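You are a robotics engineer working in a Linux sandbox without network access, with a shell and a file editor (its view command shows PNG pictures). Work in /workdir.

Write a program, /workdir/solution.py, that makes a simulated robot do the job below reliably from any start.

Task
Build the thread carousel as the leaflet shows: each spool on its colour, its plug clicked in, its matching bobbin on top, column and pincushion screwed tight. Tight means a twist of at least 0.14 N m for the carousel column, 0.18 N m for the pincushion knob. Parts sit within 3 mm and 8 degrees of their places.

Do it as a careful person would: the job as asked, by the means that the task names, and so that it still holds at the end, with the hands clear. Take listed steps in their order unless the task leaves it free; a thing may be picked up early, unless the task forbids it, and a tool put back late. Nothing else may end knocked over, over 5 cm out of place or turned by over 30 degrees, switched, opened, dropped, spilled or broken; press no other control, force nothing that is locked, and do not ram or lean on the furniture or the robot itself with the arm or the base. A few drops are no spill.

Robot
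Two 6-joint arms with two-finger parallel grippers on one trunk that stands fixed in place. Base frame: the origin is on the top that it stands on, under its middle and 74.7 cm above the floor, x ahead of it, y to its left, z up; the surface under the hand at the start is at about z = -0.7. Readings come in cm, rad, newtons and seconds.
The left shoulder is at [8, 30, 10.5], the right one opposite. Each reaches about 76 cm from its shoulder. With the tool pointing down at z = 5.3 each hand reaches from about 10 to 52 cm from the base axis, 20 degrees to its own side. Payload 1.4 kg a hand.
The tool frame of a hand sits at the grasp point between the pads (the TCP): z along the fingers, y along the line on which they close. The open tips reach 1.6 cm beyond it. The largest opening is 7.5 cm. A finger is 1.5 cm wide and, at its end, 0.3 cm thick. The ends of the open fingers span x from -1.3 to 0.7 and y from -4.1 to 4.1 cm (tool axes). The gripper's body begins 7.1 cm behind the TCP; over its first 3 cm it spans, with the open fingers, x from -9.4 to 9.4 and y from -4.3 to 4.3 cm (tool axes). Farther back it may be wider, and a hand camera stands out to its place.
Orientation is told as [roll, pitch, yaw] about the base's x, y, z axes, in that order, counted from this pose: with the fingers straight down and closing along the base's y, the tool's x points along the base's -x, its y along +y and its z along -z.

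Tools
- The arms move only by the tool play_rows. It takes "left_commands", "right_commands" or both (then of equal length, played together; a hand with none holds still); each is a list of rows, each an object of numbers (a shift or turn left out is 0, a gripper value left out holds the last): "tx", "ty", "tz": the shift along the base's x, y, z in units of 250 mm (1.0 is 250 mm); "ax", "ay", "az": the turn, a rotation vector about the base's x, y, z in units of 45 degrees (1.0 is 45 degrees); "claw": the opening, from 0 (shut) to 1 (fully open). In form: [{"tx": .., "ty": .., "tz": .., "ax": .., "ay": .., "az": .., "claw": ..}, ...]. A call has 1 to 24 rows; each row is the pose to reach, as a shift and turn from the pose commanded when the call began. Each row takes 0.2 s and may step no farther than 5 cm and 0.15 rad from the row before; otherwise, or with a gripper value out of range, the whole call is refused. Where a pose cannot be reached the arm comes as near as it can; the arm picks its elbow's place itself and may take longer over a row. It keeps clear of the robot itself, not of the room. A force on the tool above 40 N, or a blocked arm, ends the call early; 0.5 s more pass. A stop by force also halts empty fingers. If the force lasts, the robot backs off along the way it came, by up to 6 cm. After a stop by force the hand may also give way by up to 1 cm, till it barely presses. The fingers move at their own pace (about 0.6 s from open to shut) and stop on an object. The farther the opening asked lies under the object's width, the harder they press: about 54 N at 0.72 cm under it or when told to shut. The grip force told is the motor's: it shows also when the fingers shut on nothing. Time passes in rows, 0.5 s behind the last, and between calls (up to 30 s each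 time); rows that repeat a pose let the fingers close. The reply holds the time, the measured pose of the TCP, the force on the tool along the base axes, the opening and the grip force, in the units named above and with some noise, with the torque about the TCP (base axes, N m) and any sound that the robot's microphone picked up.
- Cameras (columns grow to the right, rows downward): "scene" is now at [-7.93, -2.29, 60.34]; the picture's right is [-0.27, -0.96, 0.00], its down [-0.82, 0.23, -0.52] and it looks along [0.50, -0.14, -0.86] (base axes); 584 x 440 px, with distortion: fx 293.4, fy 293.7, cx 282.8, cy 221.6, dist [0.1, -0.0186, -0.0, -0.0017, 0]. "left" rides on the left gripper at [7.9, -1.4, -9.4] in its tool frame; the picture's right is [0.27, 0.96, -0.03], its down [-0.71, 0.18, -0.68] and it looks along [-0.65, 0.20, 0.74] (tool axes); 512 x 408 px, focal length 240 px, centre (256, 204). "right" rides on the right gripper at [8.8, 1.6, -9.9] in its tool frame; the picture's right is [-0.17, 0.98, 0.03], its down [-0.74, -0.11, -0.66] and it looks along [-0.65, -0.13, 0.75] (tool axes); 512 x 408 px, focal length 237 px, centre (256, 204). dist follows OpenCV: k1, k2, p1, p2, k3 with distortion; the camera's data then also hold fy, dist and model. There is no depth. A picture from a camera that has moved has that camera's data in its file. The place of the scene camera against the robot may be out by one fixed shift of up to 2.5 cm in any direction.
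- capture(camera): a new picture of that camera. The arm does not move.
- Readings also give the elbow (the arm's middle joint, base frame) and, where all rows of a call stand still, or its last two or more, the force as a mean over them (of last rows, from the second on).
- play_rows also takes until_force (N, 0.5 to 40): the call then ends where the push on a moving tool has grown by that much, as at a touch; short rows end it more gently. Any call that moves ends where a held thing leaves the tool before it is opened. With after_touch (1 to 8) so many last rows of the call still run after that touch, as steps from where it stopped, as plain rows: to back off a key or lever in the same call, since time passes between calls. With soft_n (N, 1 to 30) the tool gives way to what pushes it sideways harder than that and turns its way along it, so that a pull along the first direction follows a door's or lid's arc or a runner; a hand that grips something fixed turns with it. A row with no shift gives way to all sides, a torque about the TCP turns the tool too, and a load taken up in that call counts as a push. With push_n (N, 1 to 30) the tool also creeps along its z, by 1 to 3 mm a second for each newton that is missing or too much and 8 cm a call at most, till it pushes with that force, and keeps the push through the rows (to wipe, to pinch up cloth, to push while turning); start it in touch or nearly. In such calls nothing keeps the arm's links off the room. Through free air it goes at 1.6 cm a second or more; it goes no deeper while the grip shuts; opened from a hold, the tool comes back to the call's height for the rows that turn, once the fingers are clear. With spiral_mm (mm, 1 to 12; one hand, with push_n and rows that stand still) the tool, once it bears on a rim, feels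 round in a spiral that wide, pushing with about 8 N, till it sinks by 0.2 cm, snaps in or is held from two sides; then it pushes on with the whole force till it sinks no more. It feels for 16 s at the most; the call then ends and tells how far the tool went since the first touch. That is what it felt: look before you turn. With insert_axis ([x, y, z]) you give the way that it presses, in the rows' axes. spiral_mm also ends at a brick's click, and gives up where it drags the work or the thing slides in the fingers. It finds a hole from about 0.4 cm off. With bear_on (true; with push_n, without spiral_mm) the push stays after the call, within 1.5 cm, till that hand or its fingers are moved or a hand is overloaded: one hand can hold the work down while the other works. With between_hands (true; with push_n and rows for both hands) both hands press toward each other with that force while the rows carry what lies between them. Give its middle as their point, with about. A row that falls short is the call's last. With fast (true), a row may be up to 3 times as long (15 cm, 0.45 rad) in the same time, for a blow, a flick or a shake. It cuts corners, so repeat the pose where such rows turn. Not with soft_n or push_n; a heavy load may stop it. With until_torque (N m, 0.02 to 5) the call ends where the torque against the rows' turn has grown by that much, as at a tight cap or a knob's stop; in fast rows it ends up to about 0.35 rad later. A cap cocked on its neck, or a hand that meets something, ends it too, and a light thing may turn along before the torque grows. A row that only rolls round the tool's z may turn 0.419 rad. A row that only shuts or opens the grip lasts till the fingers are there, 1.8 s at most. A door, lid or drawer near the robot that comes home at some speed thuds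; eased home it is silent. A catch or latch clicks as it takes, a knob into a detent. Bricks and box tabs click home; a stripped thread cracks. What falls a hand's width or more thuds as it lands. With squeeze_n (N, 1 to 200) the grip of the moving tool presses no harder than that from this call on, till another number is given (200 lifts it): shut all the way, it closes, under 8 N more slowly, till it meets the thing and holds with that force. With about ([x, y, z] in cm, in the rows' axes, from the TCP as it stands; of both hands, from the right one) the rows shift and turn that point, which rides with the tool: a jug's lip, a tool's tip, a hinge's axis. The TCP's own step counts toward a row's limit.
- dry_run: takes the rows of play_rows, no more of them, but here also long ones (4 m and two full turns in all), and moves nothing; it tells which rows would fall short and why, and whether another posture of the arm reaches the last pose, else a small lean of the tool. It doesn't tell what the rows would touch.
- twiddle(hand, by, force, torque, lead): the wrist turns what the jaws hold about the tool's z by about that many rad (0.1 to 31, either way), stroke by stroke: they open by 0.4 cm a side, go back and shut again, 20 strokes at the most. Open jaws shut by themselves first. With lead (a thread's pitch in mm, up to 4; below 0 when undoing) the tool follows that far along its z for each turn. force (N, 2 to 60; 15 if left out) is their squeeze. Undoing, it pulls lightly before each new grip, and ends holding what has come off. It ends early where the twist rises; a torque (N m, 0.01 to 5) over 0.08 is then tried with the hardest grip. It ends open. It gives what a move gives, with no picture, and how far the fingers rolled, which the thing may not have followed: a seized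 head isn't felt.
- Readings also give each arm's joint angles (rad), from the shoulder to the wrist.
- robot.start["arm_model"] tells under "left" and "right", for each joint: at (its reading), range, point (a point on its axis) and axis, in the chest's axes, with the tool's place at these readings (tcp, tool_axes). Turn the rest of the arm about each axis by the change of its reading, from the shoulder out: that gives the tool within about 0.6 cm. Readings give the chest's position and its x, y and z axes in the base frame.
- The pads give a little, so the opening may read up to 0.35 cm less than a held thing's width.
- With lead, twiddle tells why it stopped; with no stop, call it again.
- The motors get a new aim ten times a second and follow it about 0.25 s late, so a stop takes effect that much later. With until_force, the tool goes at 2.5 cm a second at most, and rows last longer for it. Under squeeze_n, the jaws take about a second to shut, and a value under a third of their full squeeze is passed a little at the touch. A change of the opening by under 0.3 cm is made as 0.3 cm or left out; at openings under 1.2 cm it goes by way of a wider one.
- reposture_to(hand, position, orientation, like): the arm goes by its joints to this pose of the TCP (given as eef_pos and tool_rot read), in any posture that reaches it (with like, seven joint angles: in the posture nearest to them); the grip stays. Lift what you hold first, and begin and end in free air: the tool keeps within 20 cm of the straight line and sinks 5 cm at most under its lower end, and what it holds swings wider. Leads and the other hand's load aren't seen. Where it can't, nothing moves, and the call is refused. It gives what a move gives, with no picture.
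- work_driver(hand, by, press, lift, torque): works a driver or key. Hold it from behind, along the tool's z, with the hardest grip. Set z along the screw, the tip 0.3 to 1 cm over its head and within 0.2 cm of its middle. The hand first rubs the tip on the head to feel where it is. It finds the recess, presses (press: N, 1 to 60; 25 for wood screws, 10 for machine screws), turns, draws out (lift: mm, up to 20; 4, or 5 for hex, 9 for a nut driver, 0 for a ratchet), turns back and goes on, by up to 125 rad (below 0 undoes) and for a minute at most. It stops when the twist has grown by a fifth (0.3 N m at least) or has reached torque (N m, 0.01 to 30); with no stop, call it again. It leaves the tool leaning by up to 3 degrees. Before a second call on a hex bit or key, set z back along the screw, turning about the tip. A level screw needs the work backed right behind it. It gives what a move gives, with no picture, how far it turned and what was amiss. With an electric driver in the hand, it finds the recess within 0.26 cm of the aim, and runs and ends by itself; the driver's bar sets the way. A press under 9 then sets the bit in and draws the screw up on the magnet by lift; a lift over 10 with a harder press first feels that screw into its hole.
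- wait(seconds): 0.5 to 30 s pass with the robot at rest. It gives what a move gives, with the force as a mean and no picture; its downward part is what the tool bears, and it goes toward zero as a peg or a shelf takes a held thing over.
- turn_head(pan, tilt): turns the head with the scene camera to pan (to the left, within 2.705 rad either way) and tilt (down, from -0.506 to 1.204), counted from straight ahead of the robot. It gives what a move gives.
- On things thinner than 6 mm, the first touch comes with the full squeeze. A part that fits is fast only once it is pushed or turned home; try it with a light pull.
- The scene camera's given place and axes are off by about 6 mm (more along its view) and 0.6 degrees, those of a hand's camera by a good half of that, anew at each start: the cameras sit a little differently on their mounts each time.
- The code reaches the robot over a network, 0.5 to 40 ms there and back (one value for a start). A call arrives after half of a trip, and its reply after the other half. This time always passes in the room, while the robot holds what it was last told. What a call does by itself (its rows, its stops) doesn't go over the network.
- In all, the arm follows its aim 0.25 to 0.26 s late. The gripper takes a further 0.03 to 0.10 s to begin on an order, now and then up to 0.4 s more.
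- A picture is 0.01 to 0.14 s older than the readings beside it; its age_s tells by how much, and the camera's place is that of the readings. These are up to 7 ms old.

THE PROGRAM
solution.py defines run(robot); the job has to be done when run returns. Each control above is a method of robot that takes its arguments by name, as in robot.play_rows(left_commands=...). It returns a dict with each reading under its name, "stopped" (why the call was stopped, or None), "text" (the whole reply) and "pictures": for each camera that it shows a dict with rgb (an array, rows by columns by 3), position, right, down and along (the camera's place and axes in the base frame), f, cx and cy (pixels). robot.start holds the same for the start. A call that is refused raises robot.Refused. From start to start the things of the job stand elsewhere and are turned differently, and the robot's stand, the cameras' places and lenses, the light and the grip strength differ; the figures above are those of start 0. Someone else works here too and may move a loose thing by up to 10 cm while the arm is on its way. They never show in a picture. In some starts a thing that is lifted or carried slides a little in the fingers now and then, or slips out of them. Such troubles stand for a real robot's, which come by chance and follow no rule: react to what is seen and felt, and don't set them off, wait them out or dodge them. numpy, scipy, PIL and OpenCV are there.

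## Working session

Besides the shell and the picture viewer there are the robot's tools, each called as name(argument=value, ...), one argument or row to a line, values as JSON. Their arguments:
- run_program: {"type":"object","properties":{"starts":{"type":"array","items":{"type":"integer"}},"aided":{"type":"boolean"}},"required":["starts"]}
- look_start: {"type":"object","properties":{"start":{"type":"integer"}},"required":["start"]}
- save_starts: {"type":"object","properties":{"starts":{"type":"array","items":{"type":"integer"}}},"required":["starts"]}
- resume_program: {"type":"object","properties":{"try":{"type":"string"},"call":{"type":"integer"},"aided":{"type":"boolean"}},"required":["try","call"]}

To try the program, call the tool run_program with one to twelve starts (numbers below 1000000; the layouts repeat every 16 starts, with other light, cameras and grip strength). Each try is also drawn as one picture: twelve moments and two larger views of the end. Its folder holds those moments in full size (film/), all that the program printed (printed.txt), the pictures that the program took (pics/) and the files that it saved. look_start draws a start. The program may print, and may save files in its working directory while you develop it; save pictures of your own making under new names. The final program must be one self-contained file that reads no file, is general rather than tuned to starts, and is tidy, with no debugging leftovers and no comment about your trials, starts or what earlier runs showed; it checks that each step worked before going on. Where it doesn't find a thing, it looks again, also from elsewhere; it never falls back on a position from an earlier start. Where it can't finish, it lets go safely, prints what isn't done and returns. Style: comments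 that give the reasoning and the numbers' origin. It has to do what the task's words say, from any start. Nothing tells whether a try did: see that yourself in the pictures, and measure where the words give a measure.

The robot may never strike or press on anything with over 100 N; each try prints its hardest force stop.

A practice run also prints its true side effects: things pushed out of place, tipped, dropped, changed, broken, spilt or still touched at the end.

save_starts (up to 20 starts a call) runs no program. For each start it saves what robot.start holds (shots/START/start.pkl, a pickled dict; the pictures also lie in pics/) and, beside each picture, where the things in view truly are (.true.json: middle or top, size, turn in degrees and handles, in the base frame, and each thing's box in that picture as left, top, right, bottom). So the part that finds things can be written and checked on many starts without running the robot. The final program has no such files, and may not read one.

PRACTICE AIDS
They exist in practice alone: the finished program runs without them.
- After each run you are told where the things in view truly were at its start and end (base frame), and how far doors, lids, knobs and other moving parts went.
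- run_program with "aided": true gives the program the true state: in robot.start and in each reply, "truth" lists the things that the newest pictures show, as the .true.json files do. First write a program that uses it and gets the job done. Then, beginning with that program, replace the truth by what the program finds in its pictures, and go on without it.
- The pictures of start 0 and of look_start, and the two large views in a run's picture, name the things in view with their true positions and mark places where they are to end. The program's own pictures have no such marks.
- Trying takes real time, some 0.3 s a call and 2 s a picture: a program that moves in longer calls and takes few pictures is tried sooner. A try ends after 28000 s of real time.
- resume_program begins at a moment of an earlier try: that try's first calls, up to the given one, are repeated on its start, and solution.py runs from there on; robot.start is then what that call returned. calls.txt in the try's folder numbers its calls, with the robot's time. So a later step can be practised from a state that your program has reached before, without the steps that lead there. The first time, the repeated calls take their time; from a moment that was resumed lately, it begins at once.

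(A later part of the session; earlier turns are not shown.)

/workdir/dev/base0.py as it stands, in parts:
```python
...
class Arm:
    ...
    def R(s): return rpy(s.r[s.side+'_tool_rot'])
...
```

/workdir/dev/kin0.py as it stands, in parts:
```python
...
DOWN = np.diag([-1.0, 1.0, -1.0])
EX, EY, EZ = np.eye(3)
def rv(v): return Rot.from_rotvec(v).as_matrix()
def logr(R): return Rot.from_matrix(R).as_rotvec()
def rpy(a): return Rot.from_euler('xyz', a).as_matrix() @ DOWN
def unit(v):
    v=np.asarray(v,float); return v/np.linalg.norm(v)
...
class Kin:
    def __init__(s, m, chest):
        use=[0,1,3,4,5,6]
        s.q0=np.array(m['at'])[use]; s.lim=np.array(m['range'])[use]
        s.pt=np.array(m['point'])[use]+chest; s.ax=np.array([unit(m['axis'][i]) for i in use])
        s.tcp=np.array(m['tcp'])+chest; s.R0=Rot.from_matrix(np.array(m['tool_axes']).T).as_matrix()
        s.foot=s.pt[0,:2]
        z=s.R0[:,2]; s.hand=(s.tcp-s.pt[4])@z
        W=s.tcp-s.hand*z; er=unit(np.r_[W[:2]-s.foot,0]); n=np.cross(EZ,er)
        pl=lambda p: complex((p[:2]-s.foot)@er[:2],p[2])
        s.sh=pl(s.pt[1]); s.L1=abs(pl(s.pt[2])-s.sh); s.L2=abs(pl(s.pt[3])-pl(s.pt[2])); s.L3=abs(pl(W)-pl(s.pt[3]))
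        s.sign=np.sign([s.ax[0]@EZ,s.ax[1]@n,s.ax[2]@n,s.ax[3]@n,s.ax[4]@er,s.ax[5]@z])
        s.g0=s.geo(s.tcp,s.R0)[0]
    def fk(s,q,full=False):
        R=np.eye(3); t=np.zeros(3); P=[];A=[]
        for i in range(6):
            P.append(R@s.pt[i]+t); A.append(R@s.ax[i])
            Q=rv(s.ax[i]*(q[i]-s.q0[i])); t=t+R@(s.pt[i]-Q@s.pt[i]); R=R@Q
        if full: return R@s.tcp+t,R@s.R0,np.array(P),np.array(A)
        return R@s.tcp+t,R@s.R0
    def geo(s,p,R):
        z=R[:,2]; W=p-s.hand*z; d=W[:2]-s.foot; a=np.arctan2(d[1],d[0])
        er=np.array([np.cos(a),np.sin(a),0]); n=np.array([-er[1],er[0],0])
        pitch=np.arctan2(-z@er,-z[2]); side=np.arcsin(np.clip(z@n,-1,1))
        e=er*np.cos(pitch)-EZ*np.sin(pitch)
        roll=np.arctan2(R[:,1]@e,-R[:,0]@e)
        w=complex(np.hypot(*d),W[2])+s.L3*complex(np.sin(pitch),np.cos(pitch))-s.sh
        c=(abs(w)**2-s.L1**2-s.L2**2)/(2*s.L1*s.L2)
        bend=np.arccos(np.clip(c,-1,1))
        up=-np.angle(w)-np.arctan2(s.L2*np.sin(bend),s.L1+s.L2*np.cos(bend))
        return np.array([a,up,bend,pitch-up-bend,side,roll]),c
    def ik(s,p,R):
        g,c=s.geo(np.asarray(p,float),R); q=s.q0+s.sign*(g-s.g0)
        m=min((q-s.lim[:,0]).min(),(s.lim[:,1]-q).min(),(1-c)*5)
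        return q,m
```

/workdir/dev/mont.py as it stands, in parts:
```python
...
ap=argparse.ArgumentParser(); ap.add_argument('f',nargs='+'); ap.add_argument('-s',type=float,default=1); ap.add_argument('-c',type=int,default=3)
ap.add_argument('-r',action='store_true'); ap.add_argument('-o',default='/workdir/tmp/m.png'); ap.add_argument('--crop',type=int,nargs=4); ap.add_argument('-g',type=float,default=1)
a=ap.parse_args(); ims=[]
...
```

View /workdir/runs/003_start10/film/05_5s.png

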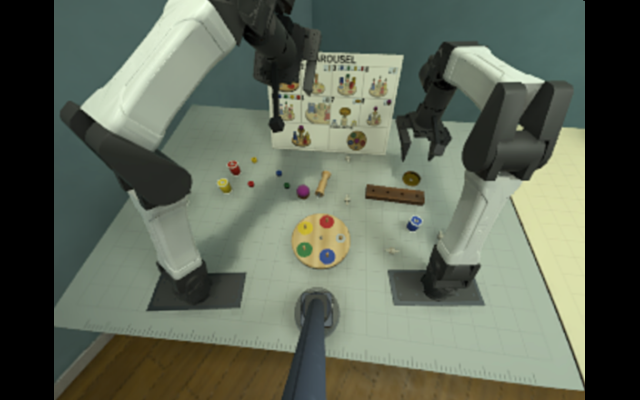

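```bash
cd /workdir && python3 - <<'E'
s=open('dev/kin0.py').read()
s=s.replace("""z=s.R0[:,2]; s.hand=(s.tcp-s.pt[4])@z
        W=s.tcp-s.hand*z; er""","""z=s.R0[:,2]; W=s.pt[5]+z*((s.pt[4]-s.pt[5])@z); s.hand=s.R0.T@(s.tcp-W)
        er""").replace("W=p-s.hand*z;","W=p-R@s.hand;")
open('dev/kin0.py','w').write(s)
exec(s)
d=pickle.load(open('/workdir/shots/0/start.pkl','rb'))
np.set_printoptions(precision=3,suppress=True)
for side in ('left','right'):
    k=Kin(d['arm_model'][side],np.array(d['chest position']))
    print(k.hand,k.sh,k.L1,k.L2,k.L3,k.sign,k.g0,k.q0)
    rng=np.random.default_rng(0)
    for i in range(3):
        q=k.q0+rng.uniform(-.7,.7,6); p,R=k.fk(q); print(k.ik(p,R)[0]-q)
print('r: max z for tilt out 0,10,20,30 / roll 60, 90 / tilt range at z=1')
for r in range(5,70,3):
    o=[]
    for t,y in ((0,0),(10,0),(20,0),(30,0),(45,0),(0,60),(0,90)):
        zs=[z for z in np.arange(-1,40,.5) if k.ik([6+r,-30,z],rpy([0,-np.radians(t),np.radians(y)]))[1]>0.0]
        o.append(float(max(zs)) if zs else None)
    ts=[t for t in range(-80,90) if k.ik([6+r,-30,1],rpy([0,np.radians(t),0]))[1]>0]
    print(r,o,min(ts),max(ts))
for s in (0,16,32,48,11,27,43,1003):
    T={}
    for c in ('scene',):
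        for t in json.load(open(f'/workdir/shots/{s}/pics/000_{c}.true.json'))['things']:
            T[(t['name'],tuple(t.get('centre',t.get('top',[]))))]=t
    print(s,' '.join(f"{t['name'][:1]+t['name'].split()[-1][:3]}{t['centre'][:2]}/{t['yaw']:.0f}/{t['tilt']}".replace(' ','') for t in T.values()))
E
```

```text
[ 4.402  0.002 16.633] (2.000099913542006+10.51j) 26.4052134370912 25.226194201845257 7.402086475142394 [-1.  1.  1.  1.  1. -1.] [-0.01  -1.135  1.115  0.03  -0.011 -0.012] [0.01  0.436 1.355 1.36  1.56  0.012]
[-0.     0.    -0.001  0.    -0.     0.   ]
[-0. -0.  0. -0.  0.  0.]
[-0. -0.  0. -0. -0. -0.]
[ 4.403  0.001 16.632] (2.00009767586687+10.51j) 26.40031243944567 25.22489819211451 7.398068851156265 [ 1.  1.  1.  1. -1.  1.] [ 0.008 -1.116  1.051  0.087  0.012  0.013] [0.009 0.455 1.291 1.417 1.558 0.013]
[-0.  0. -0.  0. -0.  0.]
[-0. -0.  0. -0.  0.  0.]
[-0. -0.  0. -0. -0.  0.]
r: max z for tilt out 0,10,20,30 / roll 60, 90 / tilt range at z=1
5 [11.5, 12.0, 13.0, 15.0, None, 10.0, 8.5] -28 89
8 [13.5, 15.0, 17.0, 20.0, None, 12.5, 11.0] -34 86
11 [15.0, 17.5, 20.0, 23.5, 30.0, 14.5, 13.0] -41 74
14 [16.5, 19.0, 22.0, 26.0, 32.5, 16.0, 15.0] -47 64
17 [17.0, 20.5, 23.5, 27.5, 34.5, 17.0, 16.0] -53 56
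20 [17.5, 21.0, 25.0, 29.0, 36.0, 17.5, 17.0] -53 49
23 [18.0, 21.5, 25.5, 30.0, 37.0, 17.5, 17.5] -55 43
26 [17.5, 21.5, 26.0, 30.5, 37.5, 17.5, 18.0] -59 37
29 [17.0, 21.5, 26.0, 30.5, 37.5, 17.5, 17.5] -64 32
32 [16.0, 20.5, 25.5, 30.5, 37.5, 16.5, 17.0] -72 27
35 [14.5, 19.5, 25.0, 30.0, 37.0, 15.5, 16.5] -78 22
38 [12.5, 18.5, 23.5, 29.0, 36.5, 14.0, 15.0] -79 16
41 [10.0, 16.5, 22.0, 27.5, 35.0, 12.0, 13.5] -80 11
44 [6.5, 14.0, 20.0, 26.0, 33.5, 9.0, 11.0] -80 6
47 [0.5, 10.0, 17.5, 23.5, 31.5, 5.0, 8.0] -80 -1
50 [None, 4.5, 13.5, 20.0, 29.0, None, 3.5] -80 -8
53 [None, None, 7.5, 16.0, 26.0, None, None] -80 -15
56 [None, None, -0.5, 11.0, 22.5, None, None] -80 -21
59 [None, None, None, 4.0, 18.5, None, None] -80 -28
62 [None, None, None, None, 13.5, None, None] -80 -35
65 [None, None, None, None, 6.0, None, None] -80 -42
68 [None, None, None, None, None, None, None] -80 -50
0 cbas[34.3,-12.4]/-102/0 rspo[13.9,4.4]/-87/0 rbob[38.8,5.6]/90/0 yspo[46.8,2.6]/5/0 ybob[35.9,13.2]/-75/0 gspo[50.2,17.2]/178/0 gbob[39.3,22.6]/83/0 bspo[26.5,2.1]/-72/0 bbob[39.6,0.5]/-71/0 qthi[51.4,-1.0]/-148/0 bdis[40.6,-38.0]/-169/0 bplu[46.8,-27.1]/-158/96 bplu[18.1,-17.7]/-97/96 bplu[20.0,-30.3]/-177/96 bplu[51.7,-48.9]/-72/96 ccol[39.1,-26.7]/-71/91
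16 cbas[34.3,-12.4]/-102/0 rspo[13.9,4.4]/-87/0 rbob[38.8,5.6]/90/0 yspo[46.8,2.6]/5/0 ybob[35.9,13.2]/-75/0 gspo[50.2,17.2]/178/0 gbob[39.3,22.6]/83/0 bspo[26.5,2.1]/-72/0 bbob[39.6,0.5]/-71/0 qthi[51.4,-1.0]/-148/0 bdis[40.6,-38.0]/-169/0 bplu[46.8,-27.1]/-158/96 bplu[18.1,-17.7]/-97/96 bplu[20.0,-30.3]/-177/96 bplu[51.7,-48.9]/-72/96 ccol[39.1,-26.7]/-71/91
32 cbas[34.3,-12.4]/-102/0 rspo[13.9,4.4]/-87/0 rbob[38.8,5.6]/90/0 yspo[46.8,2.6]/5/0 ybob[35.9,13.2]/-75/0 gspo[50.2,17.2]/178/0 gbob[39.3,22.6]/83/0 bspo[26.5,2.1]/-72/0 bbob[39.6,0.5]/-71/0 qthi[51.4,-1.0]/-148/0 bdis[40.6,-38.0]/-169/0 bplu[46.8,-27.1]/-158/96 bplu[18.1,-17.7]/-97/96 bplu[20.0,-30.3]/-177/96 bplu[51.7,-48.9]/-72/96 ccol[39.1,-26.7]/-71/91
48 cbas[34.3,-12.4]/-102/0 rspo[13.9,4.4]/-87/0 rbob[38.8,5.6]/90/0 yspo[46.8,2.6]/5/0 ybob[35.9,13.2]/-75/0 gspo[50.2,17.2]/178/0 gbob[39.3,22.6]/83/0 bspo[26.5,2.1]/-72/0 bbob[39.6,0.5]/-71/0 qthi[51.4,-1.0]/-148/0 bdis[40.6,-38.0]/-169/0 bplu[46.8,-27.1]/-158/96 bplu[18.1,-17.7]/-97/96 bplu[20.0,-30.3]/-177/96 bplu[51.7,-48.9]/-72/96 ccol[39.1,-26.7]/-71/91
11 cbas[24.0,-8.5]/-108/0 rspo[8.5,7.9]/-86/0 rbob[39.6,24.2]/66/0 yspo[40.3,-1.2]/82/0 ybob[30.1,14.9]/-64/0 gspo[43.6,-12.6]/73/0 gbob[41.5,8.8]/117/0 bspo[67.8,-34.1]/2/0 bbob[21.5,6.3]/-9/0 qthi[29.0,-30.6]/-12/0 bdis[49.8,-38.4]/-98/0 bplu[26.2,-52.7]/177/96 bplu[39.4,-25.7]/46/96 bplu[17.5,-27.5]/157/96 bplu[46.7,-46.2]/85/96 ccol[48.4,-32.1]/-148/91
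27 cbas[24.0,-8.5]/-108/0 rspo[8.5,7.9]/-86/0 rbob[39.6,24.2]/66/0 yspo[40.3,-1.2]/82/0 ybob[30.1,14.9]/-64/0 gspo[43.6,-12.6]/73/0 gbob[41.5,8.8]/117/0 bspo[67.8,-34.1]/2/0 bbob[21.5,6.3]/-9/0 qthi[29.0,-30.6]/-12/0 bdis[49.8,-38.4]/-98/0 bplu[26.2,-52.7]/177/96 bplu[39.4,-25.7]/46/96 bplu[17.5,-27.5]/157/96 bplu[46.7,-46.2]/85/96 ccol[48.4,-32.1]/-148/91
43 cbas[24.0,-8.5]/-108/0 rspo[8.5,7.9]/-86/0 rbob[39.6,24.2]/66/0 yspo[40.3,-1.2]/82/0 ybob[30.1,14.9]/-64/0 gspo[43.6,-12.6]/73/0 gbob[41.5,8.8]/117/0 bspo[67.8,-34.1]/2/0 bbob[21.5,6.3]/-9/0 qthi[29.0,-30.6]/-12/0 bdis[49.8,-38.4]/-98/0 bplu[26.2,-52.7]/177/96 bplu[39.4,-25.7]/46/96 bplu[17.5,-27.5]/157/96 bplu[46.7,-46.2]/85/96 ccol[48.4,-32.1]/-148/91
1003 cbas[24.0,-8.5]/-108/0 rspo[8.5,7.9]/-86/0 rbob[39.6,24.2]/66/0 yspo[40.3,-1.2]/82/0 ybob[30.1,14.9]/-64/0 gspo[43.6,-12.6]/73/0 gbob[41.5,8.8]/117/0 bspo[67.8,-34.1]/2/0 bbob[21.5,6.3]/-9/0 qthi[29.0,-30.6]/-12/0 bdis[49.8,-38.4]/-98/0 bplu[26.2,-52.7]/177/96 bplu[39.4,-25.7]/46/96 bplu[17.5,-27.5]/157/96 bplu[46.7,-46.2]/85/96 ccol[48.4,-32.1]/-148/91
```

```bash
cd /workdir && cat > dev/arm0.py <<'E'
np.set_printoptions(precision=3,suppress=True,linewidth=200)
LOG=[]
def tool(a,pitch=0,side=0,roll=0):
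    return rv(EZ*a)@rv(EY*pitch)@rv(EX*side)@DOWN@rv(EZ*roll)
class Arm:
    def __init__(s, robot, side):
        s.robot, s.side = robot, side
        s.r = robot.start
        s.k=Kin(s.r['arm_model'][side],np.array(s.r['chest position']))
        s.cp, s.cR = s.p.copy(), s.R.copy()
    @property
    def p(s): return np.array(s.r[s.side+'_eef_pos'], float)
    @property
    def R(s): return rpy(s.r[s.side+'_tool_rot'])
    @property
    def q(s): return np.array(s.r[s.side+'_joint angles'])[[0,1,3,4,5,6]]
    @property
    def F(s): return np.array(s.r[s.side+'_ft_force'])
    @property
    def M(s): return np.array(s.r[s.side+'_moment'])
    @property
    def gap(s): return s.r[s.side+'_finger_gap']
    def az(s,p): return np.arctan2(p[1]-s.k.foot[1],p[0]-s.k.foot[0])
    def play(s,poses,claw=None,**kw):
        for i in range(0,len(poses),24):
            rows=[]
            for p,R in poses[i:i+24]:
                t=(p-s.cp)/25; a=logr(R@s.cR.T)/(np.pi/4)
                row=dict(tx=t[0], ty=t[1], tz=t[2], ax=a[0], ay=a[1], az=a[2])
                if claw is not None: row['claw']=claw
                rows.append({k: float(v) for k, v in row.items()})
            s.r=s.robot.play_rows(**{s.side+'_commands': rows}, **kw)
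            s.cp,s.cR=p,R
            ex={k:v for k,v in s.r.items() if k not in s.robot.start and 'joints allow' not in k}
            if s.r['stopped']: print('STOP',s.r['stopped'],ex); break
        LOG.append(('move',s.side,s.cp,s.cR,{k:v for k,v in s.r.items() if k!='text'}))
        return s.r
    def line(s,p=None,R=None,step=4.,ast=.14,hold=0,**kw):
        p = s.cp if p is None else np.array(p, float); R = s.cR if R is None else R
        d = p - s.cp; w = logr(R @ s.cR.T)
        n = int(max(1, np.ceil(np.linalg.norm(d)/step), np.ceil(np.linalg.norm(w)/ast)))
        return s.play([(s.cp+d*min(i,n)/n,rv(w*min(i,n)/n)@s.cR) for i in range(1,n+1+hold)],**kw)
    def go(s,p,R,**kw):
        def co(p,R):
            g=s.k.geo(p,R)[0]; W=p-R@s.k.hand
            return np.array([g[0],g[1]+g[2]+g[3],g[4],g[5],np.hypot(*(W[:2]-s.k.foot)),p[2]])
        def po(c):
            R=tool(*c[:4]); p=np.r_[s.k.foot+c[4]*np.array([np.cos(c[0]),np.sin(c[0])]),0]+R@s.k.hand; p[2]=c[5]; return p,R
        a,b=co(s.cp,s.cR),co(np.array(p,float),R)
        for n in range(1,100):
            P=[po(a+(b-a)*i/n) for i in range(n+1)]
            if all(np.linalg.norm(P[i+1][0]-P[i][0])<4.5 and np.linalg.norm(logr(P[i+1][1]@P[i][1].T))<.13 for i in range(n)): break
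        m=min(s.k.ik(*x)[1] for x in P[1:])
        if m<0: print('margin',m,p)
        return s.play(P[1:],**kw)
    def snap(s,tag=''):
        c=s.robot.capture(camera=s.side)
        LOG.append(('pic',s.side,tag,c['pictures'][s.side],{k:v for k,v in s.r.items() if k!='text'},c.get('truth')))
        return c
def save(): pickle.dump(LOG,open('log.pkl','wb'))
E
cat dev/kin0.py dev/arm0.py - > solution.py <<'E'
def run(robot):
    L=Arm(robot,'left'); R=Arm(robot,'right')
    def views(A,name,p,h,rolls=(0,1.4,-1.4),pitches=(-.1,-.45)):
        for pitch in pitches:
            for roll in rolls if pitch>-.3 else (0,):
                T=tool(A.az(p),pitch,0,roll)
                t=np.array([p[0],p[1],h])
                if pitch<-.3: t[:2]+=unit(T[:2,0])*4.5; t[2]=max(h-2,3.5)
                else: t[:2]+=unit(T[:2,0])*(2 if roll==0 else 5)
                if A.k.ik(t,T)[1]<0.02: print('skip',name,pitch,roll); continue
                if np.linalg.norm(A.cp-t)>10:
                    A.go(np.r_[A.cp[:2],10],tool(A.az(A.cp),-.35)); A.go(np.r_[t[:2],10],tool(A.az(t),-.35))
                A.go(t,T); A.line(hold=1); A.snap(name)
    views(R,'dish',(40.9,-31.8),4.5)
    views(R,'thimble',(55.7,-32.1),5,pitches=(-.2,-.45))
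    views(R,'spool',(22.9,-28.1),7.5)
    views(R,'plug',(15.4,-20.8),3.8,rolls=(0,.8,-.8))
    views(R,'plug',(32.7,-9.6),5)
    views(R,'column',(38,-1.6),7.5,pitches=(-.2,-.45))
    views(R,'base',(18.8,-1),8.5)
    R.go(np.r_[R.cp[:2],12],R.cR); R.go([30,-30,12],tool(0))
    views(L,'bobbin',(39.6,22.2),4,rolls=(0,))
    views(L,'knob',(35.5,6),7.5)
    views(L,'base',(18.8,-1),8.5)
    L.go(np.r_[L.cp[:2],12],L.cR); L.go([30,30,12],tool(0))
    R.go([28,-8,10],tool(.7))
    for ax in (EX,EY,EZ):
        for sg,n in ((1,8),(-1,16),(1,8)):
            for i in range(n):
                R.line(R.cp+sg*.1*ax)
                print(R.cp,R.p,(R.k.ik(R.cp,R.cR)[0]-R.q)*1000//1,R.F,R.M)
    save()
E
```

```text
(no output)
```

run_program(
  starts=[10],
  aided=true,
)

```text
start 10: the program ran to its end; ended at 226 s after 231 calls; force stops 0; side effects: none; picture: runs/005_start10/film.png
truly, at the start (base frame, cm): carousel base middle [18.8, -1.0, 1.8], turned 0.0 degrees; red silk spool middle [45.0, 28.1, 1.9], turned 163.0 degrees; red silk bobbin middle [39.6, 22.2, 0.2], turned -151.0 degrees; yellow silk spool middle [37.4, 29.6, 1.9], turned -110.0 degrees; yellow silk bobbin middle [50.5, 22.7, 0.2], turned 177.0 degrees; green silk spool middle [32.5, 42.1, 1.9], turned -120.0 degrees; green silk bobbin middle [38.8, 10.2, 0.2], turned 156.0 degrees; blue silk spool middle [22.9, -28.1, 1.9], turned 105.0 degrees; blue silk bobbin middle [44.2, 13.3, 0.2], turned 154.0 degrees; quilting thimble middle [55.7, -32.1, 0.7], turned 64.0 degrees; brass dish middle [40.9, -31.8, 0.3], turned -36.0 degrees; bobbin plug middle [50.5, -11.0, 0.5], turned -45.0 degrees; bobbin plug middle [32.7, -9.6, 0.5], turned 122.0 degrees; bobbin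 plug middle [15.4, -20.8, 0.5], turned -151.0 degrees; bobbin plug middle [19.5, -35.2, 0.5], turned -139.0 degrees; carousel column middle [38.0, -1.6, 1.2], turned 163.0 degrees
truly, at the end (base frame, cm): carousel base middle [18.8, -1.0, 1.8], turned 0.0 degrees; red silk spool middle [45.0, 28.1, 1.9], turned 163.0 degrees; red silk bobbin middle [39.6, 22.2, 0.2], turned -151.0 degrees; yellow silk spool middle [37.4, 29.6, 1.9], turned -110.0 degrees; yellow silk bobbin middle [50.5, 22.7, 0.2], turned 177.0 degrees; green silk spool middle [32.5, 42.1, 1.9], turned -120.0 degrees; green silk bobbin middle [38.8, 10.2, 0.2], turned 156.0 degrees; blue silk spool middle [22.9, -28.1, 1.9], turned 105.0 degrees; blue silk bobbin middle [44.2, 13.3, 0.2], turned 154.0 degrees; quilting thimble middle [55.7, -32.1, 0.7], turned 64.0 degrees; brass dish middle [40.9, -31.8, 0.3], turned -36.0 degrees; bobbin plug middle [50.5, -11.0, 0.5], turned -45.0 degrees; bobbin plug middle [32.7, -9.6, 0.5], turned 122.0 degrees; bobbin plug middle [14.4, -30.7, 0.5], turned -22.0 degrees; carousel column middle [38.0, -1.6, 1.2], turned 163.0 degrees; pincushion knob middle [34.7, 4.5, 2.1], turned -95.0 degrees
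3]
[28.  -8.  10.5] [ 27.56 -10.66  13.64] [  80.  -27.  132. -240.  -50. -365.] [-1.6 -2.6 -1.8] [0.01 0.02 0.  ]
[28.  -8.  10.4] [ 27.57 -10.65  13.62] [  80.  -27.  135. -244.  -50. -365.] [-1.2 -1.5 -1. ] [ 0.01 -0.04  0.03]
[28.  -8.  10.3] [ 27.58 -10.64  13.62] [  79.  -26.  138. -246.  -50. -365.] [ 0.1 -1.6 -0.5] [-0.03  0.02  0.01]
[28.  -8.  10.2] [ 27.6  -10.61  13.6 ] [  79.  -26.  142. -248.  -50. -365.] [ 1.1 -0.2  1.3] [-0.04  0.07  0.03]
[28.  -8.  10.1] [ 27.58 -10.62  13.62] [  79.  -26.  146. -254.  -50. -365.] [-0.9 -0.3 -0.2] [-0.02  0.02  0.05]
[28. -8. 10.] [ 27.59 -10.62  13.56] [  80.  -24.  147. -256.  -50. -365.] [1.6 1.7 2.6] [-0.05  0.06  0.02]
[28.  -8.   9.9] [ 27.62 -10.6   13.49] [  79.  -23.  147. -256.  -50. -365.] [3.  3.6 3.8] [-0.02  0.05  0.  ]
[28.  -8.   9.8] [ 27.61 -10.57  13.44] [  79.  -25.  150. -256.  -50. -365.] [ 1.4 -0.9  2.2] [-0.05  0.06  0.03]
[28.  -8.   9.7] [ 27.56 -10.62  13.3 ] [  79.  -23.  147. -259.  -50. -365.] [1.7 0.9 2.1] [-0.01  0.1  -0.01]
[28.  -8.   9.6] [ 27.57 -10.62  13.25] [  79.  -25.  148. -259.  -50. -365.] [2.  0.1 2.2] [-0.04  0.07  0.05]
[28.  -8.   9.5] [ 27.57 -10.63  13.09] [  79.  -22.  144. -256.  -50. -365.] [2.8 2.7 1.7] [-0.07  0.06  0.05]
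[28.  -8.   9.4] [ 27.56 -10.64  12.98] [  79.  -22.  144. -257.  -50. -365.] [2.  0.4 1.5] [-0.04  0.08  0.05]
[28.  -8.   9.3] [ 27.55 -10.64  12.98] [  79.  -22.  148. -261.  -50. -365.] [1.2 0.7 1.9] [-0.07  0.05  0.06]
[28.  -8.   9.2] [ 27.51 -10.67  12.7 ] [  79.  -23.  139. -256.  -50. -365.] [-2.4 -3.9  0.3] [-0.01  0.    0.05]
[28.  -8.   9.3] [ 27.5  -10.68  12.71] [  79.  -22.  136. -254.  -50. -365.] [ 0.4 -1.4 -0.5] [0.   0.   0.03]
[28.  -8.   9.4] [ 27.48 -10.7   12.73] [  79.  -22.  134. -251.  -50. -365.] [-0.8 -1.4 -2.1] [ 0.03 -0.01  0.03]
[28.  -8.   9.5] [ 27.5  -10.72  12.73] [  80.  -24.  130. -247.  -51. -365.] [-4.2 -3.8 -3.2] [ 0.04  0.01 -0.01]
[28.  -8.   9.6] [ 27.49 -10.68  12.73] [  79.  -23.  127. -242.  -50. -365.] [ 1.3  0.  -0.5] [ 0.   -0.01  0.03]
[28.  -8.   9.7] [ 27.49 -10.7   12.73] [  79.  -23.  123. -239.  -50. -365.] [-1.5 -2.  -1.8] [-0.04 -0.04  0.02]
[28.  -8.   9.8] [ 27.61 -10.61  12.88] [  80.  -23.  127. -237.  -50. -365.] [-2.  -2.2 -3. ] [ 0.05 -0.08 -0.02]
[28.  -8.   9.9] [ 27.62 -10.56  13.03] [  79.  -25.  130. -237.  -50. -365.] [-4.2 -5.9 -3.4] [ 0.1  -0.09  0.02]
[28. -8. 10.] [ 27.61 -10.58  13.13] [  79.  -26.  129. -239.  -50. -365.] [-2.5 -2.5 -2.7] [ 0.05 -0.03  0.03]
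```

```bash
cd /workdir/runs/005_start10; head -40 printed.txt | cut -c1-250; python3 - <<'E'
exec(open('/workdir/dev/kin0.py').read())
np.set_printoptions(precision=2,suppress=True,linewidth=200)
L=pickle.load(open('log.pkl','rb'))
for i,e in enumerate(L[:135]):
    if e[0]=='move':
        r=e[4]; s=e[1]
        ex={k:v for k,v in r.items() if not k.startswith(('left_','right_','chest','head','truth','pict','clock','stopp')) and 'allow' not in k}
        d=np.array(r[s+'_eef_pos'])-e[2]
        if ex or i%4==0: print(i,s,e[2],d,np.degrees(logr(rpy(r[s+'_tool_rot'])@e[3].T)),ex)
E
```

```text
[28.1 -8.  10. ] [ 27.52 -10.56  13.57] [  75.  -24.  147. -259.  -51. -369.] [-5.4 -3.4 -3. ] [0.01 0.03 0.03]
[28.2 -8.  10. ] [ 27.67 -10.49  13.61] [  75.  -25.  150. -260.  -51. -371.] [-5.5 -3.9 -3.9] [ 0.03 -0.05 -0.01]
[28.3 -8.  10. ] [ 27.69 -10.47  13.57] [  71.  -24.  146. -257.  -51. -373.] [-4.2 -3.6 -2.2] [ 0.04 -0.01  0.01]
[28.4 -8.  10. ] [ 27.76 -10.48  13.53] [  72.  -24.  146. -256.  -51. -375.] [-4.3 -2.1 -0.8] [ 0.03 -0.02  0.04]
[28.5 -8.  10. ] [ 27.84 -10.46  13.53] [  70.  -24.  144. -255.  -50. -375.] [ 0.7 -0.5 -0.1] [-0.06  0.04 -0.05]
[28.6 -8.  10. ] [ 27.88 -10.51  13.52] [  70.  -21.  140. -254.  -51. -377.] [-4.5 -2.1 -2.2] [ 0.01  0.02 -0.06]
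[28.7 -8.  10. ] [ 28.02 -10.52  13.52] [  72.  -20.  140. -253.  -51. -377.] [-4.8 -3.3 -1.5] [ 0.    0.01 -0.05]
[28.8 -8.  10. ] [ 28.14 -10.51  13.53] [  71.  -22.  143. -254.  -51. -377.] [-6.5 -3.7 -3.8] [ 0.01 -0.03 -0.07]
[28.7 -8.  10. ] [ 28.13 -10.48  13.53] [  73.  -23.  145. -253.  -51. -377.] [-2.  -1.6 -1.3] [ 0.02  0.04 -0.05]
[28.6 -8.  10. ] [ 28.1  -10.46  13.52] [  74.  -26.  149. -254.  -51. -375.] [ 0.7 -0.2  0.4] [ 0.01  0.02 -0.01]
[28.5 -8.  10. ] [ 28.08 -10.46  13.53] [  76.  -29.  153. -255.  -51. -373.] [-0.5 -2.  -1.3] [ 0.01 -0.04 -0.02]
[28.4 -8.  10. ] [ 28.05 -10.44  13.53] [  76.  -31.  156. -256.  -51. -371.] [ 1.1 -0.1  0.3] [0.02 0.   0.02]
[28.3 -8.  10. ] [ 28.02 -10.4   13.52] [  76.  -34.  160. -257.  -51. -369.] [2.7 1.2 0.8] [ 0.05 -0.01  0.03]
[28.2 -8.  10. ] [ 27.96 -10.48  13.45] [  78.  -37.  159. -258.  -51. -367.] [1.3 0.3 0.2] [ 0.06 -0.01  0.02]
[28.1 -8.  10. ] [ 27.92 -10.45  13.44] [  80.  -38.  161. -259.  -50. -365.] [4.2 3.1 1.6] [0.05 0.01 0.04]
[28. -8. 10.] [ 27.86 -10.44  13.42] [  80.  -41.  162. -260.  -51. -363.] [3.7 2.1 1.8] [0.02 0.02 0.04]
[27.9 -8.  10. ] [ 27.84 -10.44  13.42] [  81.  -44.  166. -260.  -51. -362.] [4.3 1.7 0.8] [0.03 0.01 0.03]
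[27.8 -8.  10. ] [ 27.71 -10.43  13.38] [  80.  -46.  167. -261.  -50. -364.] [4.2 1.7 2.3] [0.   0.02 0.03]
[27.7 -8.  10. ] [ 27.52 -10.48  13.34] [  80.  -46.  161. -262.  -50. -363.] [4.5 2.5 0.6] [ 0.03 -0.02  0.04]
[27.6 -8.  10. ] [ 27.45 -10.41  13.32] [  79.  -49.  165. -263.  -50. -365.] [4.7 2.7 1.8] [-0.01  0.01  0.04]
[27.5 -8.  10. ] [ 27.39 -10.44  13.36] [  81.  -47.  166. -264.  -50. -363.] [3.9 2.6 2.4] [-0.01  0.01  0.05]
[27.4 -8.  10. ] [ 27.17 -10.52  13.35] [  79.  -43.  160. -263.  -50. -364.] [3.8 2.3 1.4] [-0.03  0.06  0.08]
[27.3 -8.  10. ] [ 27.04 -10.52  13.34] [  80.  -43.  159. -264.  -50. -364.] [4.  1.8 1.8] [-0.06  0.04  0.02]
[27.2 -8.  10. ] [ 26.99 -10.49  13.35] [  81.  -44.  161. -265.  -50. -363.] [7.4 3.8 3.2] [-0.06  0.07  0.07]
[27.3 -8.  10. ] [ 26.95 -10.51  13.35] [  79.  -41.  157. -264.  -50. -366.] [3.  1.5 0.3] [-0.06  0.06  0.02]
[27.4 -8.  10. ] [ 26.98 -10.55  13.35] [  77.  -40.  153. -265.  -50. -368.] [-0.9 -0.9 -1.3] [0.01 0.02 0.05]
[27.5 -8.  10. ] [ 27.01 -10.53  13.33] [  75.  -38.  150. -262.  -50. -370.] [ 1.3  0.8 -0.4] [-0.01  0.03  0.  ]
[27.6 -8.  10. ] [ 27.04 -10.56  13.34] [  75.  -35.  146. -261.  -50. -372.] [-0.5 -0.9 -1.2] [-0.03  0.01 -0.01]
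[27.7 -8.  10. ] [ 27.05 -10.62  13.34] [  75.  -32.  144. -262.  -50. -374.] [-2.1 -0.7 -2.3] [-0.05  0.06 -0.01]
[27.8 -8.  10. ] [ 27.1  -10.6   13.37] [  73.  -29.  143. -261.  -51. -376.] [-2.9 -1.5 -2.6] [-0.02  0.02 -0.06]
[27.9 -8.  10. ] [ 27.26 -10.44  13.53] [  71.  -27.  147. -260.  -50. -378.] [-3.5 -1.4 -1.9] [ 0.03  0.   -0.02]
[28. -8. 10.] [ 27.3  -10.48  13.53] [  72.  -24.  143. -260.  -51. -379.] [-2.8 -1.7 -1.6] [ 0.01 -0.02 -0.01]
[28.  -7.9 10. ] [ 27.31 -10.46  13.55] [  74.  -23.  142. -259.  -50. -377.] [-4.6 -1.7 -3.5] [ 0.    0.01 -0.06]
[28.  -7.8 10. ] [ 27.41 -10.36  13.61] [  74.  -21.  145. -258.  -50. -375.] [-3.6 -2.2 -2.4] [-0.02 -0.02 -0.02]
[28.  -7.7 10. ] [ 27.42 -10.31  13.58] [  74.  -20.  143. -257.  -50. -373.] [-3.6 -2.9 -2.2] [-0.02 -0.06 -0.01]
[28.  -7.6 10. ] [ 27.41 -10.26  13.58] [  76.  -20.  140. -256.  -50. -372.] [-4.1 -2.9 -1.7] [-0.01  0.03 -0.01]
[28.  -7.5 10. ] [ 27.45 -10.17  13.56] [  75.  -20.  139. -255.  -50. -370.] [-4.7 -3.3 -2.1] [-0.04 -0.04  0.  ]
[28.  -7.4 10. ] [ 27.42 -10.14  13.55] [  77.  -17.  135. -254.  -50. -368.] [-4.2 -3.6 -2.4] [-0.04  0.01  0.05]
[28.  -7.3 10. ] [ 27.47 -10.01  13.54] [  76.  -18.  136. -253.  -50. -368.] [-4.1 -4.1 -2.4] [0.03 0.01 0.07]
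[28.  -7.2 10. ] [27.53 -9.95 13.53] [  78.  -19.  139. -254.  -50. -366.] [-6.  -6.3 -3.5] [-0.01  0.    0.01]
0 right [ 38.9 -31.7   4.5] [ 0.03  0.38 -0.13] [0.67 0.77 0.02] {}
4 right [ 40.31 -26.84   4.5 ] [-0.15 -0.04 -0.29] [0.48 0.78 0.17] {}
12 right [ 36.41 -31.57  10.  ] [-0.02  0.02 -0.05] [ 0.08 -0.58  0.34] {}
20 right [ 54.66 -36.99   5.  ] [-0.1   0.22 -0.27] [ 0.06  0.76 -0.17] {}
24 right [ 51.2  -31.91   3.5 ] [-0.12 -0.18 -0.56] [-0.17  1.1   0.42] {}
27 right [ 20.91 -28.32  10.  ] [1.99 0.12 0.13] [ 0.21 -0.96 -0.11] {'right hand out of reach, approached as far as the arm can': "row 7 (row 7: the arm would meet the robot's body; short by 1.5 cm and 0.0 rad)"}
28 right [ 20.91 -28.32   7.5 ] [ 1.45  0.05 -0.25] [ 0.13 -0.16 -0.02] {}
32 right [ 21.51 -23.3    7.5 ] [1.85 0.1  0.07] [ 0.39 -0.33  0.02] {}
34 right [ 22.61 -33.09   7.5 ] [-2.7   4.92 -0.19] [  8.37   1.09 -84.04] {'right hand out of reach, approached as far as the arm can': "row 11 (row 11: the arm would meet the robot's body; short by 0.3 cm and 0.052 rad)"}
37 right [ 18.43 -28.61   5.5 ] [-0.54  1.38  1.35] [ 11.34  11.41 -35.63] {'right hand out of reach, approached as far as the arm can': "row 6 (row 6: the arm would meet the robot's body; short by 0.5 cm and 0.105 rad)"}
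40 right [ 13.97 -22.2    3.8 ] [-1.23  1.44  0.96] [ -7.57   8.16 -37.91] {}
43 right [ 10.4  -20.66   3.8 ] [2.19 0.39 1.11] [-6.99  8.36 -0.03] {'right hand out of reach, approached as far as the arm can': "row 2 (row 2: the arm would meet the robot's body; short by 0.4 cm and 0.07 rad)"}
44 right [ 10.4  -20.66   3.8 ] [2.19 0.39 1.11] [-6.99  8.36 -0.03] {}
46 right [ 15.43 -25.8    3.8 ] [-2.27  3.16  1.16] [ -6.64   2.5  -60.71] {'right hand out of reach, approached as far as the arm can': "row 6 (row 6: the arm would meet the robot's body; short by 0.8 cm and 0.157 rad)"}
49 right [ 12.19 -23.95   3.5 ] [0.07 1.33 1.42] [-12.87  18.91 -28.59] {'right hand out of reach, approached as far as the arm can': "row 3 (row 3: the arm would meet the robot's body; short by 0.4 cm and 0.087 rad)"}
52 right [ 12.19 -23.95  10.  ] [-0.33  0.91  1.13] [-15.61  17.32 -29.06] {}
60 right [ 35.02 -14.03   5.  ] [-0.51  1.24  0.94] [-15.4  -15.6  -30.75] {}
64 right [ 29.12 -12.33   3.5 ] [-0.4   1.02  1.1 ] [-11.88  21.75 -28.64] {}
67 right [36.5  -2.93 10.  ] [-2.72 -2.52  1.31] [-13.42  18.   -30.74] {'right hand out of reach, approached as far as the arm can': 'row 3 (row 3: joint 4 at its end (1 is at the shoulder); short by 4.1 cm and 0.017 rad)'}
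68 right [36.5  -2.93  7.5 ] [-2.74 -2.52  3.53] [-10.07  10.54 -30.67] {'right hand out of reach, approached as far as the arm can': 'row 1 (row 1: joint 4 at its end (1 is at the shoulder); short by 0.9 cm and 0.07 rad)'}
72 right [34.1   1.53  7.5 ] [-2.79 -2.38  2.92] [  7.93  20.01 -26.16] {}
80 right [34.63 -4.59 10.  ] [-2.85 -2.46  3.31] [ -6.74  13.74 -29.88] {}
88 right [22.97 -3.76  8.5 ] [-2.96 -2.27  3.12] [ -2.86 -13.06 -31.92] {}
92 right [16.98 -5.12  6.5 ] [-2.8  -2.42  3.29] [-12.42  12.28 -29.62] {}
95 right [ 30. -30.  12.] [-3.39  6.23  2.97] [ -5.45   6.17 -10.69] {'right hand out of reach, approached as far as the arm can': 'row 8 (row 8: joint 4 at its end (1 is at the shoulder); short by 2.9 cm and 0.122 rad)'}
96 left [39.74 29.48 10.  ] [-0.02 -0.04 -0.13] [-0.37  0.75  0.22] {}
104 left [35.22 23.22 10.  ] [-0.17  0.01 -0.03] [-0.31 -0.4   0.02] {}
112 left [31.73  2.71  7.5 ] [ 0.01  0.04 -0.19] [ 0.31  0.65 -0.22] {}
116 left [32.01  8.84  5.5 ] [-0.21 -0.03 -0.14] [0.45 0.89 0.35] {}
120 left [18.04  0.85  8.5 ] [-0.11  0.13  0.17] [-0.93 -0.14 -0.08] {}
124 left [23.03  1.66  8.5 ] [-0.14  0.05 -0.19] [0.75 0.27 0.21] {}
132 left [17.08  3.16 12.  ] [-0.06  0.03 -0.7 ] [0.45 0.41 0.08] {}
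134 right [28. -8. 10.] [-0.6  -2.57  3.62] [ -7.96   2.43 -24.93] {'right hand out of reach, approached as far as the arm can': 'row 4 (row 4: joint 4 at its end (1 is at the shoulder); short by 1.0 cm and 0.035 rad)'}
```

```bash
cd /workdir/runs/005_start10 && python3 - <<'E'
exec(open('/workdir/dev/kin0.py').read())
L=pickle.load(open('log.pkl','rb'))
P={'dish':[(40.9,-31.8,.3)],'thimble':[(55.7,-32.1,.7)],'spool':[(22.9,-28.1,1.9)],'plug':[(15.4,-20.8,.5),(32.7,-9.6,.5)],'column':[(38,-1.6,1.2)],'bobbin':[(39.6,22.2,.2)],'knob':[(34.7,4.5,2.1)],'base':[(18.8,-1,1.8)]}
S={'dish':4.5,'thimble':3,'spool':4,'plug':3,'column':6.5,'bobbin':2.5,'knob':4,'base':6}
ims=[]
for i,e in enumerate(L):
    if e[0]=='pic':
        c=e[3]; p=min(P[e[2]],key=lambda p:np.linalg.norm(np.array(p)-e[4][e[1]+'_eef_pos'])); d=np.array(p)-c['position']; z=d@c['along']
        u=c['cx']+c['f']*(d@c['right'])/z; v=c['cy']+c['f']*(d@c['down'])/z; h=S[e[2]]*c['f']/z
        k=-120/h
        im=cv2.warpAffine(c['rgb'][...,::-1],np.array([[k,0,120-k*u],[0,k,120-k*v]]),(240,240),flags=cv2.INTER_CUBIC)
        im=(255*(im/255.)**.75).astype(np.uint8)
        cv2.putText(im,str(i),(3,14),0,.5,(0,255,255),1); ims.append(im)
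while len(ims)%8: ims.append(ims[0]*0)
cv2.imwrite('/workdir/tmp/m.png',np.vstack([np.hstack(ims[i:i+8]) for i in range(0,len(ims),8)]))
E
```

```text
(no output)
```

View /workdir/tmp/m.png

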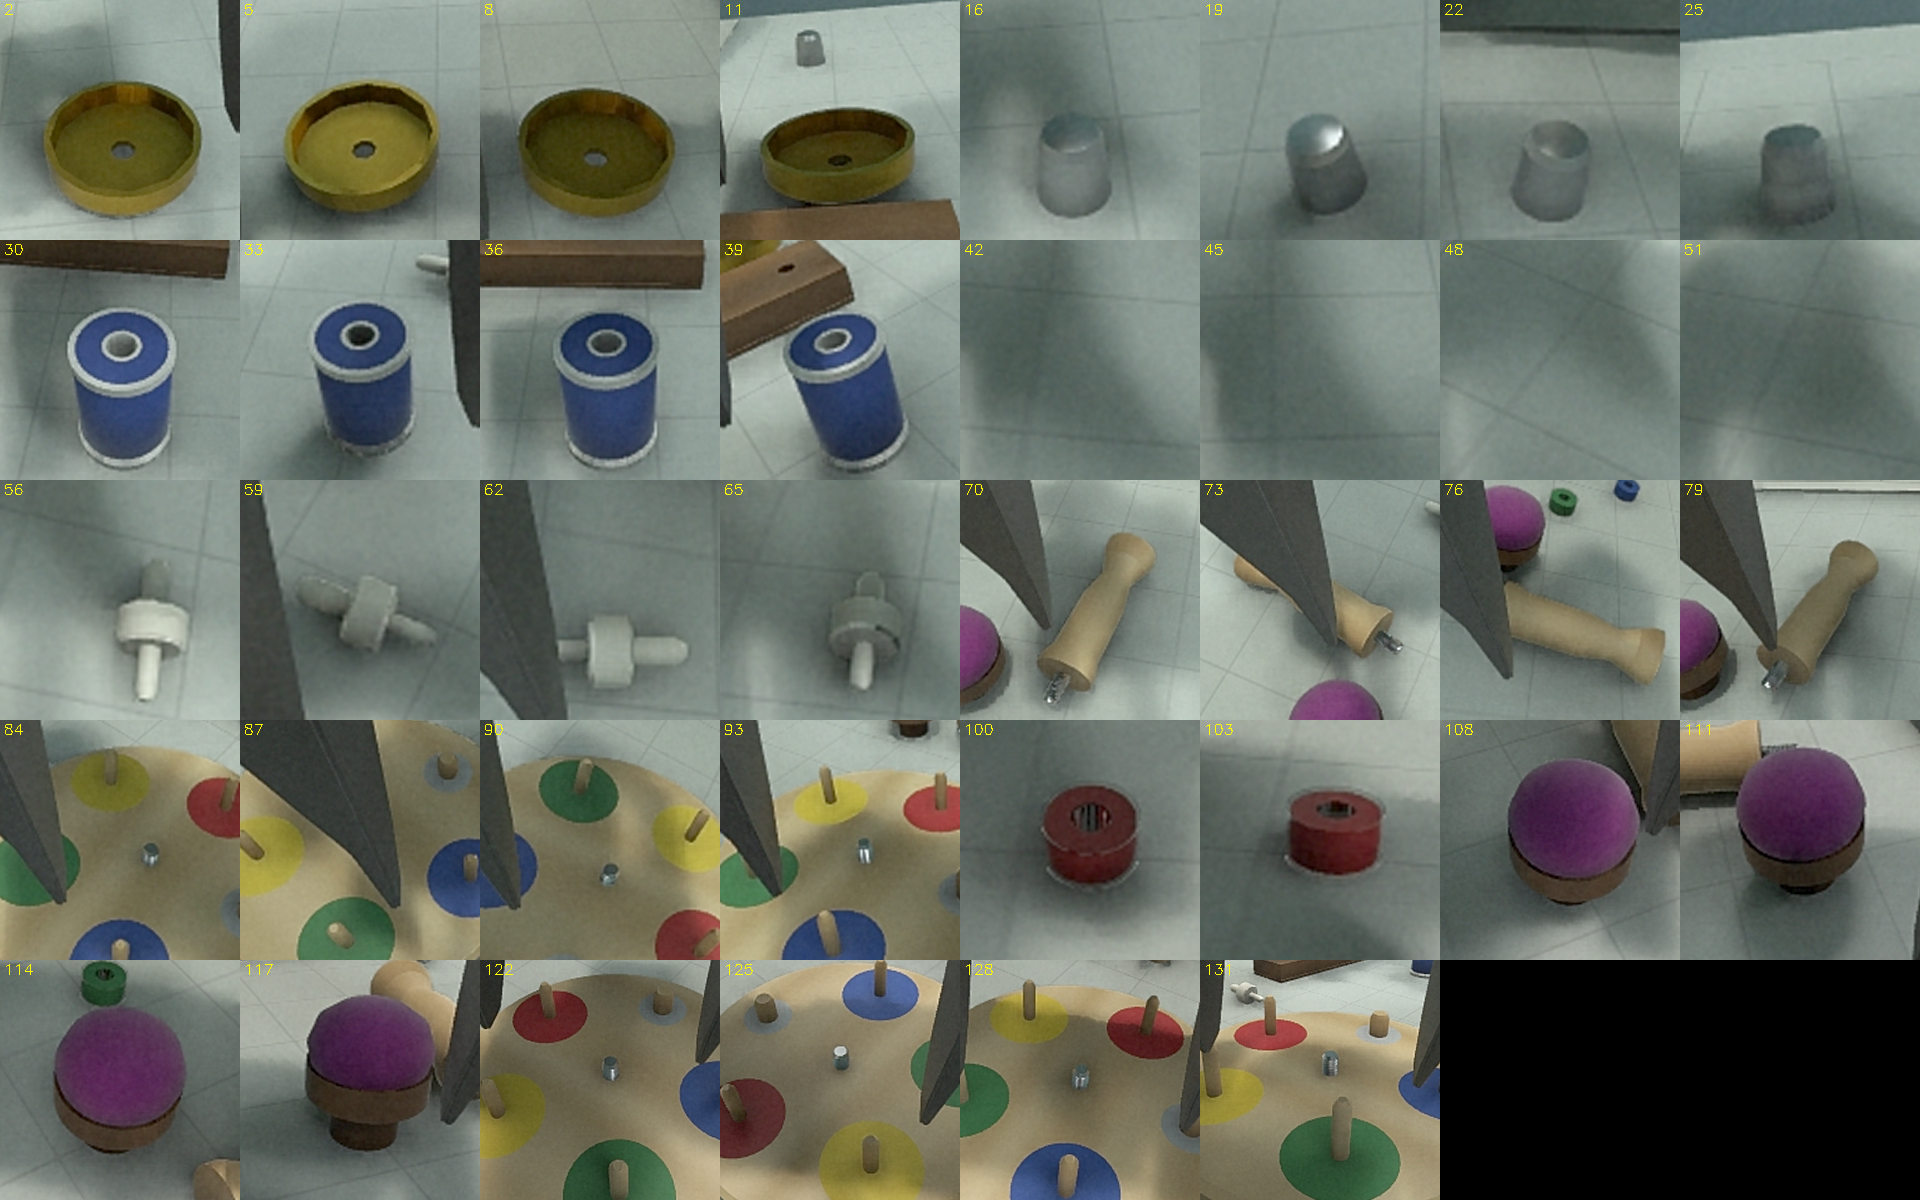

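```bash
cd /workdir/runs/005_start10 && python3 - <<'E'
exec(open('/workdir/dev/kin0.py').read())
L=pickle.load(open('log.pkl','rb'))
cs=[L[100][3],L[56][3]]+[pickle.load(open(f'/workdir/shots/{s}/start.pkl','rb'))['pictures'][c] for s,c in ((2,'right'),(3,'left'))]
ims=[];r=[]
for c in cs:
    im=c['rgb'][::-1,::-1,::-1]; ims.append(im)
    g=np.log(im.astype(np.float32).mean(2)+5)
    d=cv2.GaussianBlur(g,(0,0),.9)-cv2.GaussianBlur(g,(0,0),2.5)
    r.append(cv2.cvtColor(np.clip(128+d*3000,0,255).astype(np.uint8),8))
cv2.imwrite('/workdir/tmp/m.png',np.vstack([np.hstack(ims),np.hstack(r)]))
E
```

```text
(no output)
```

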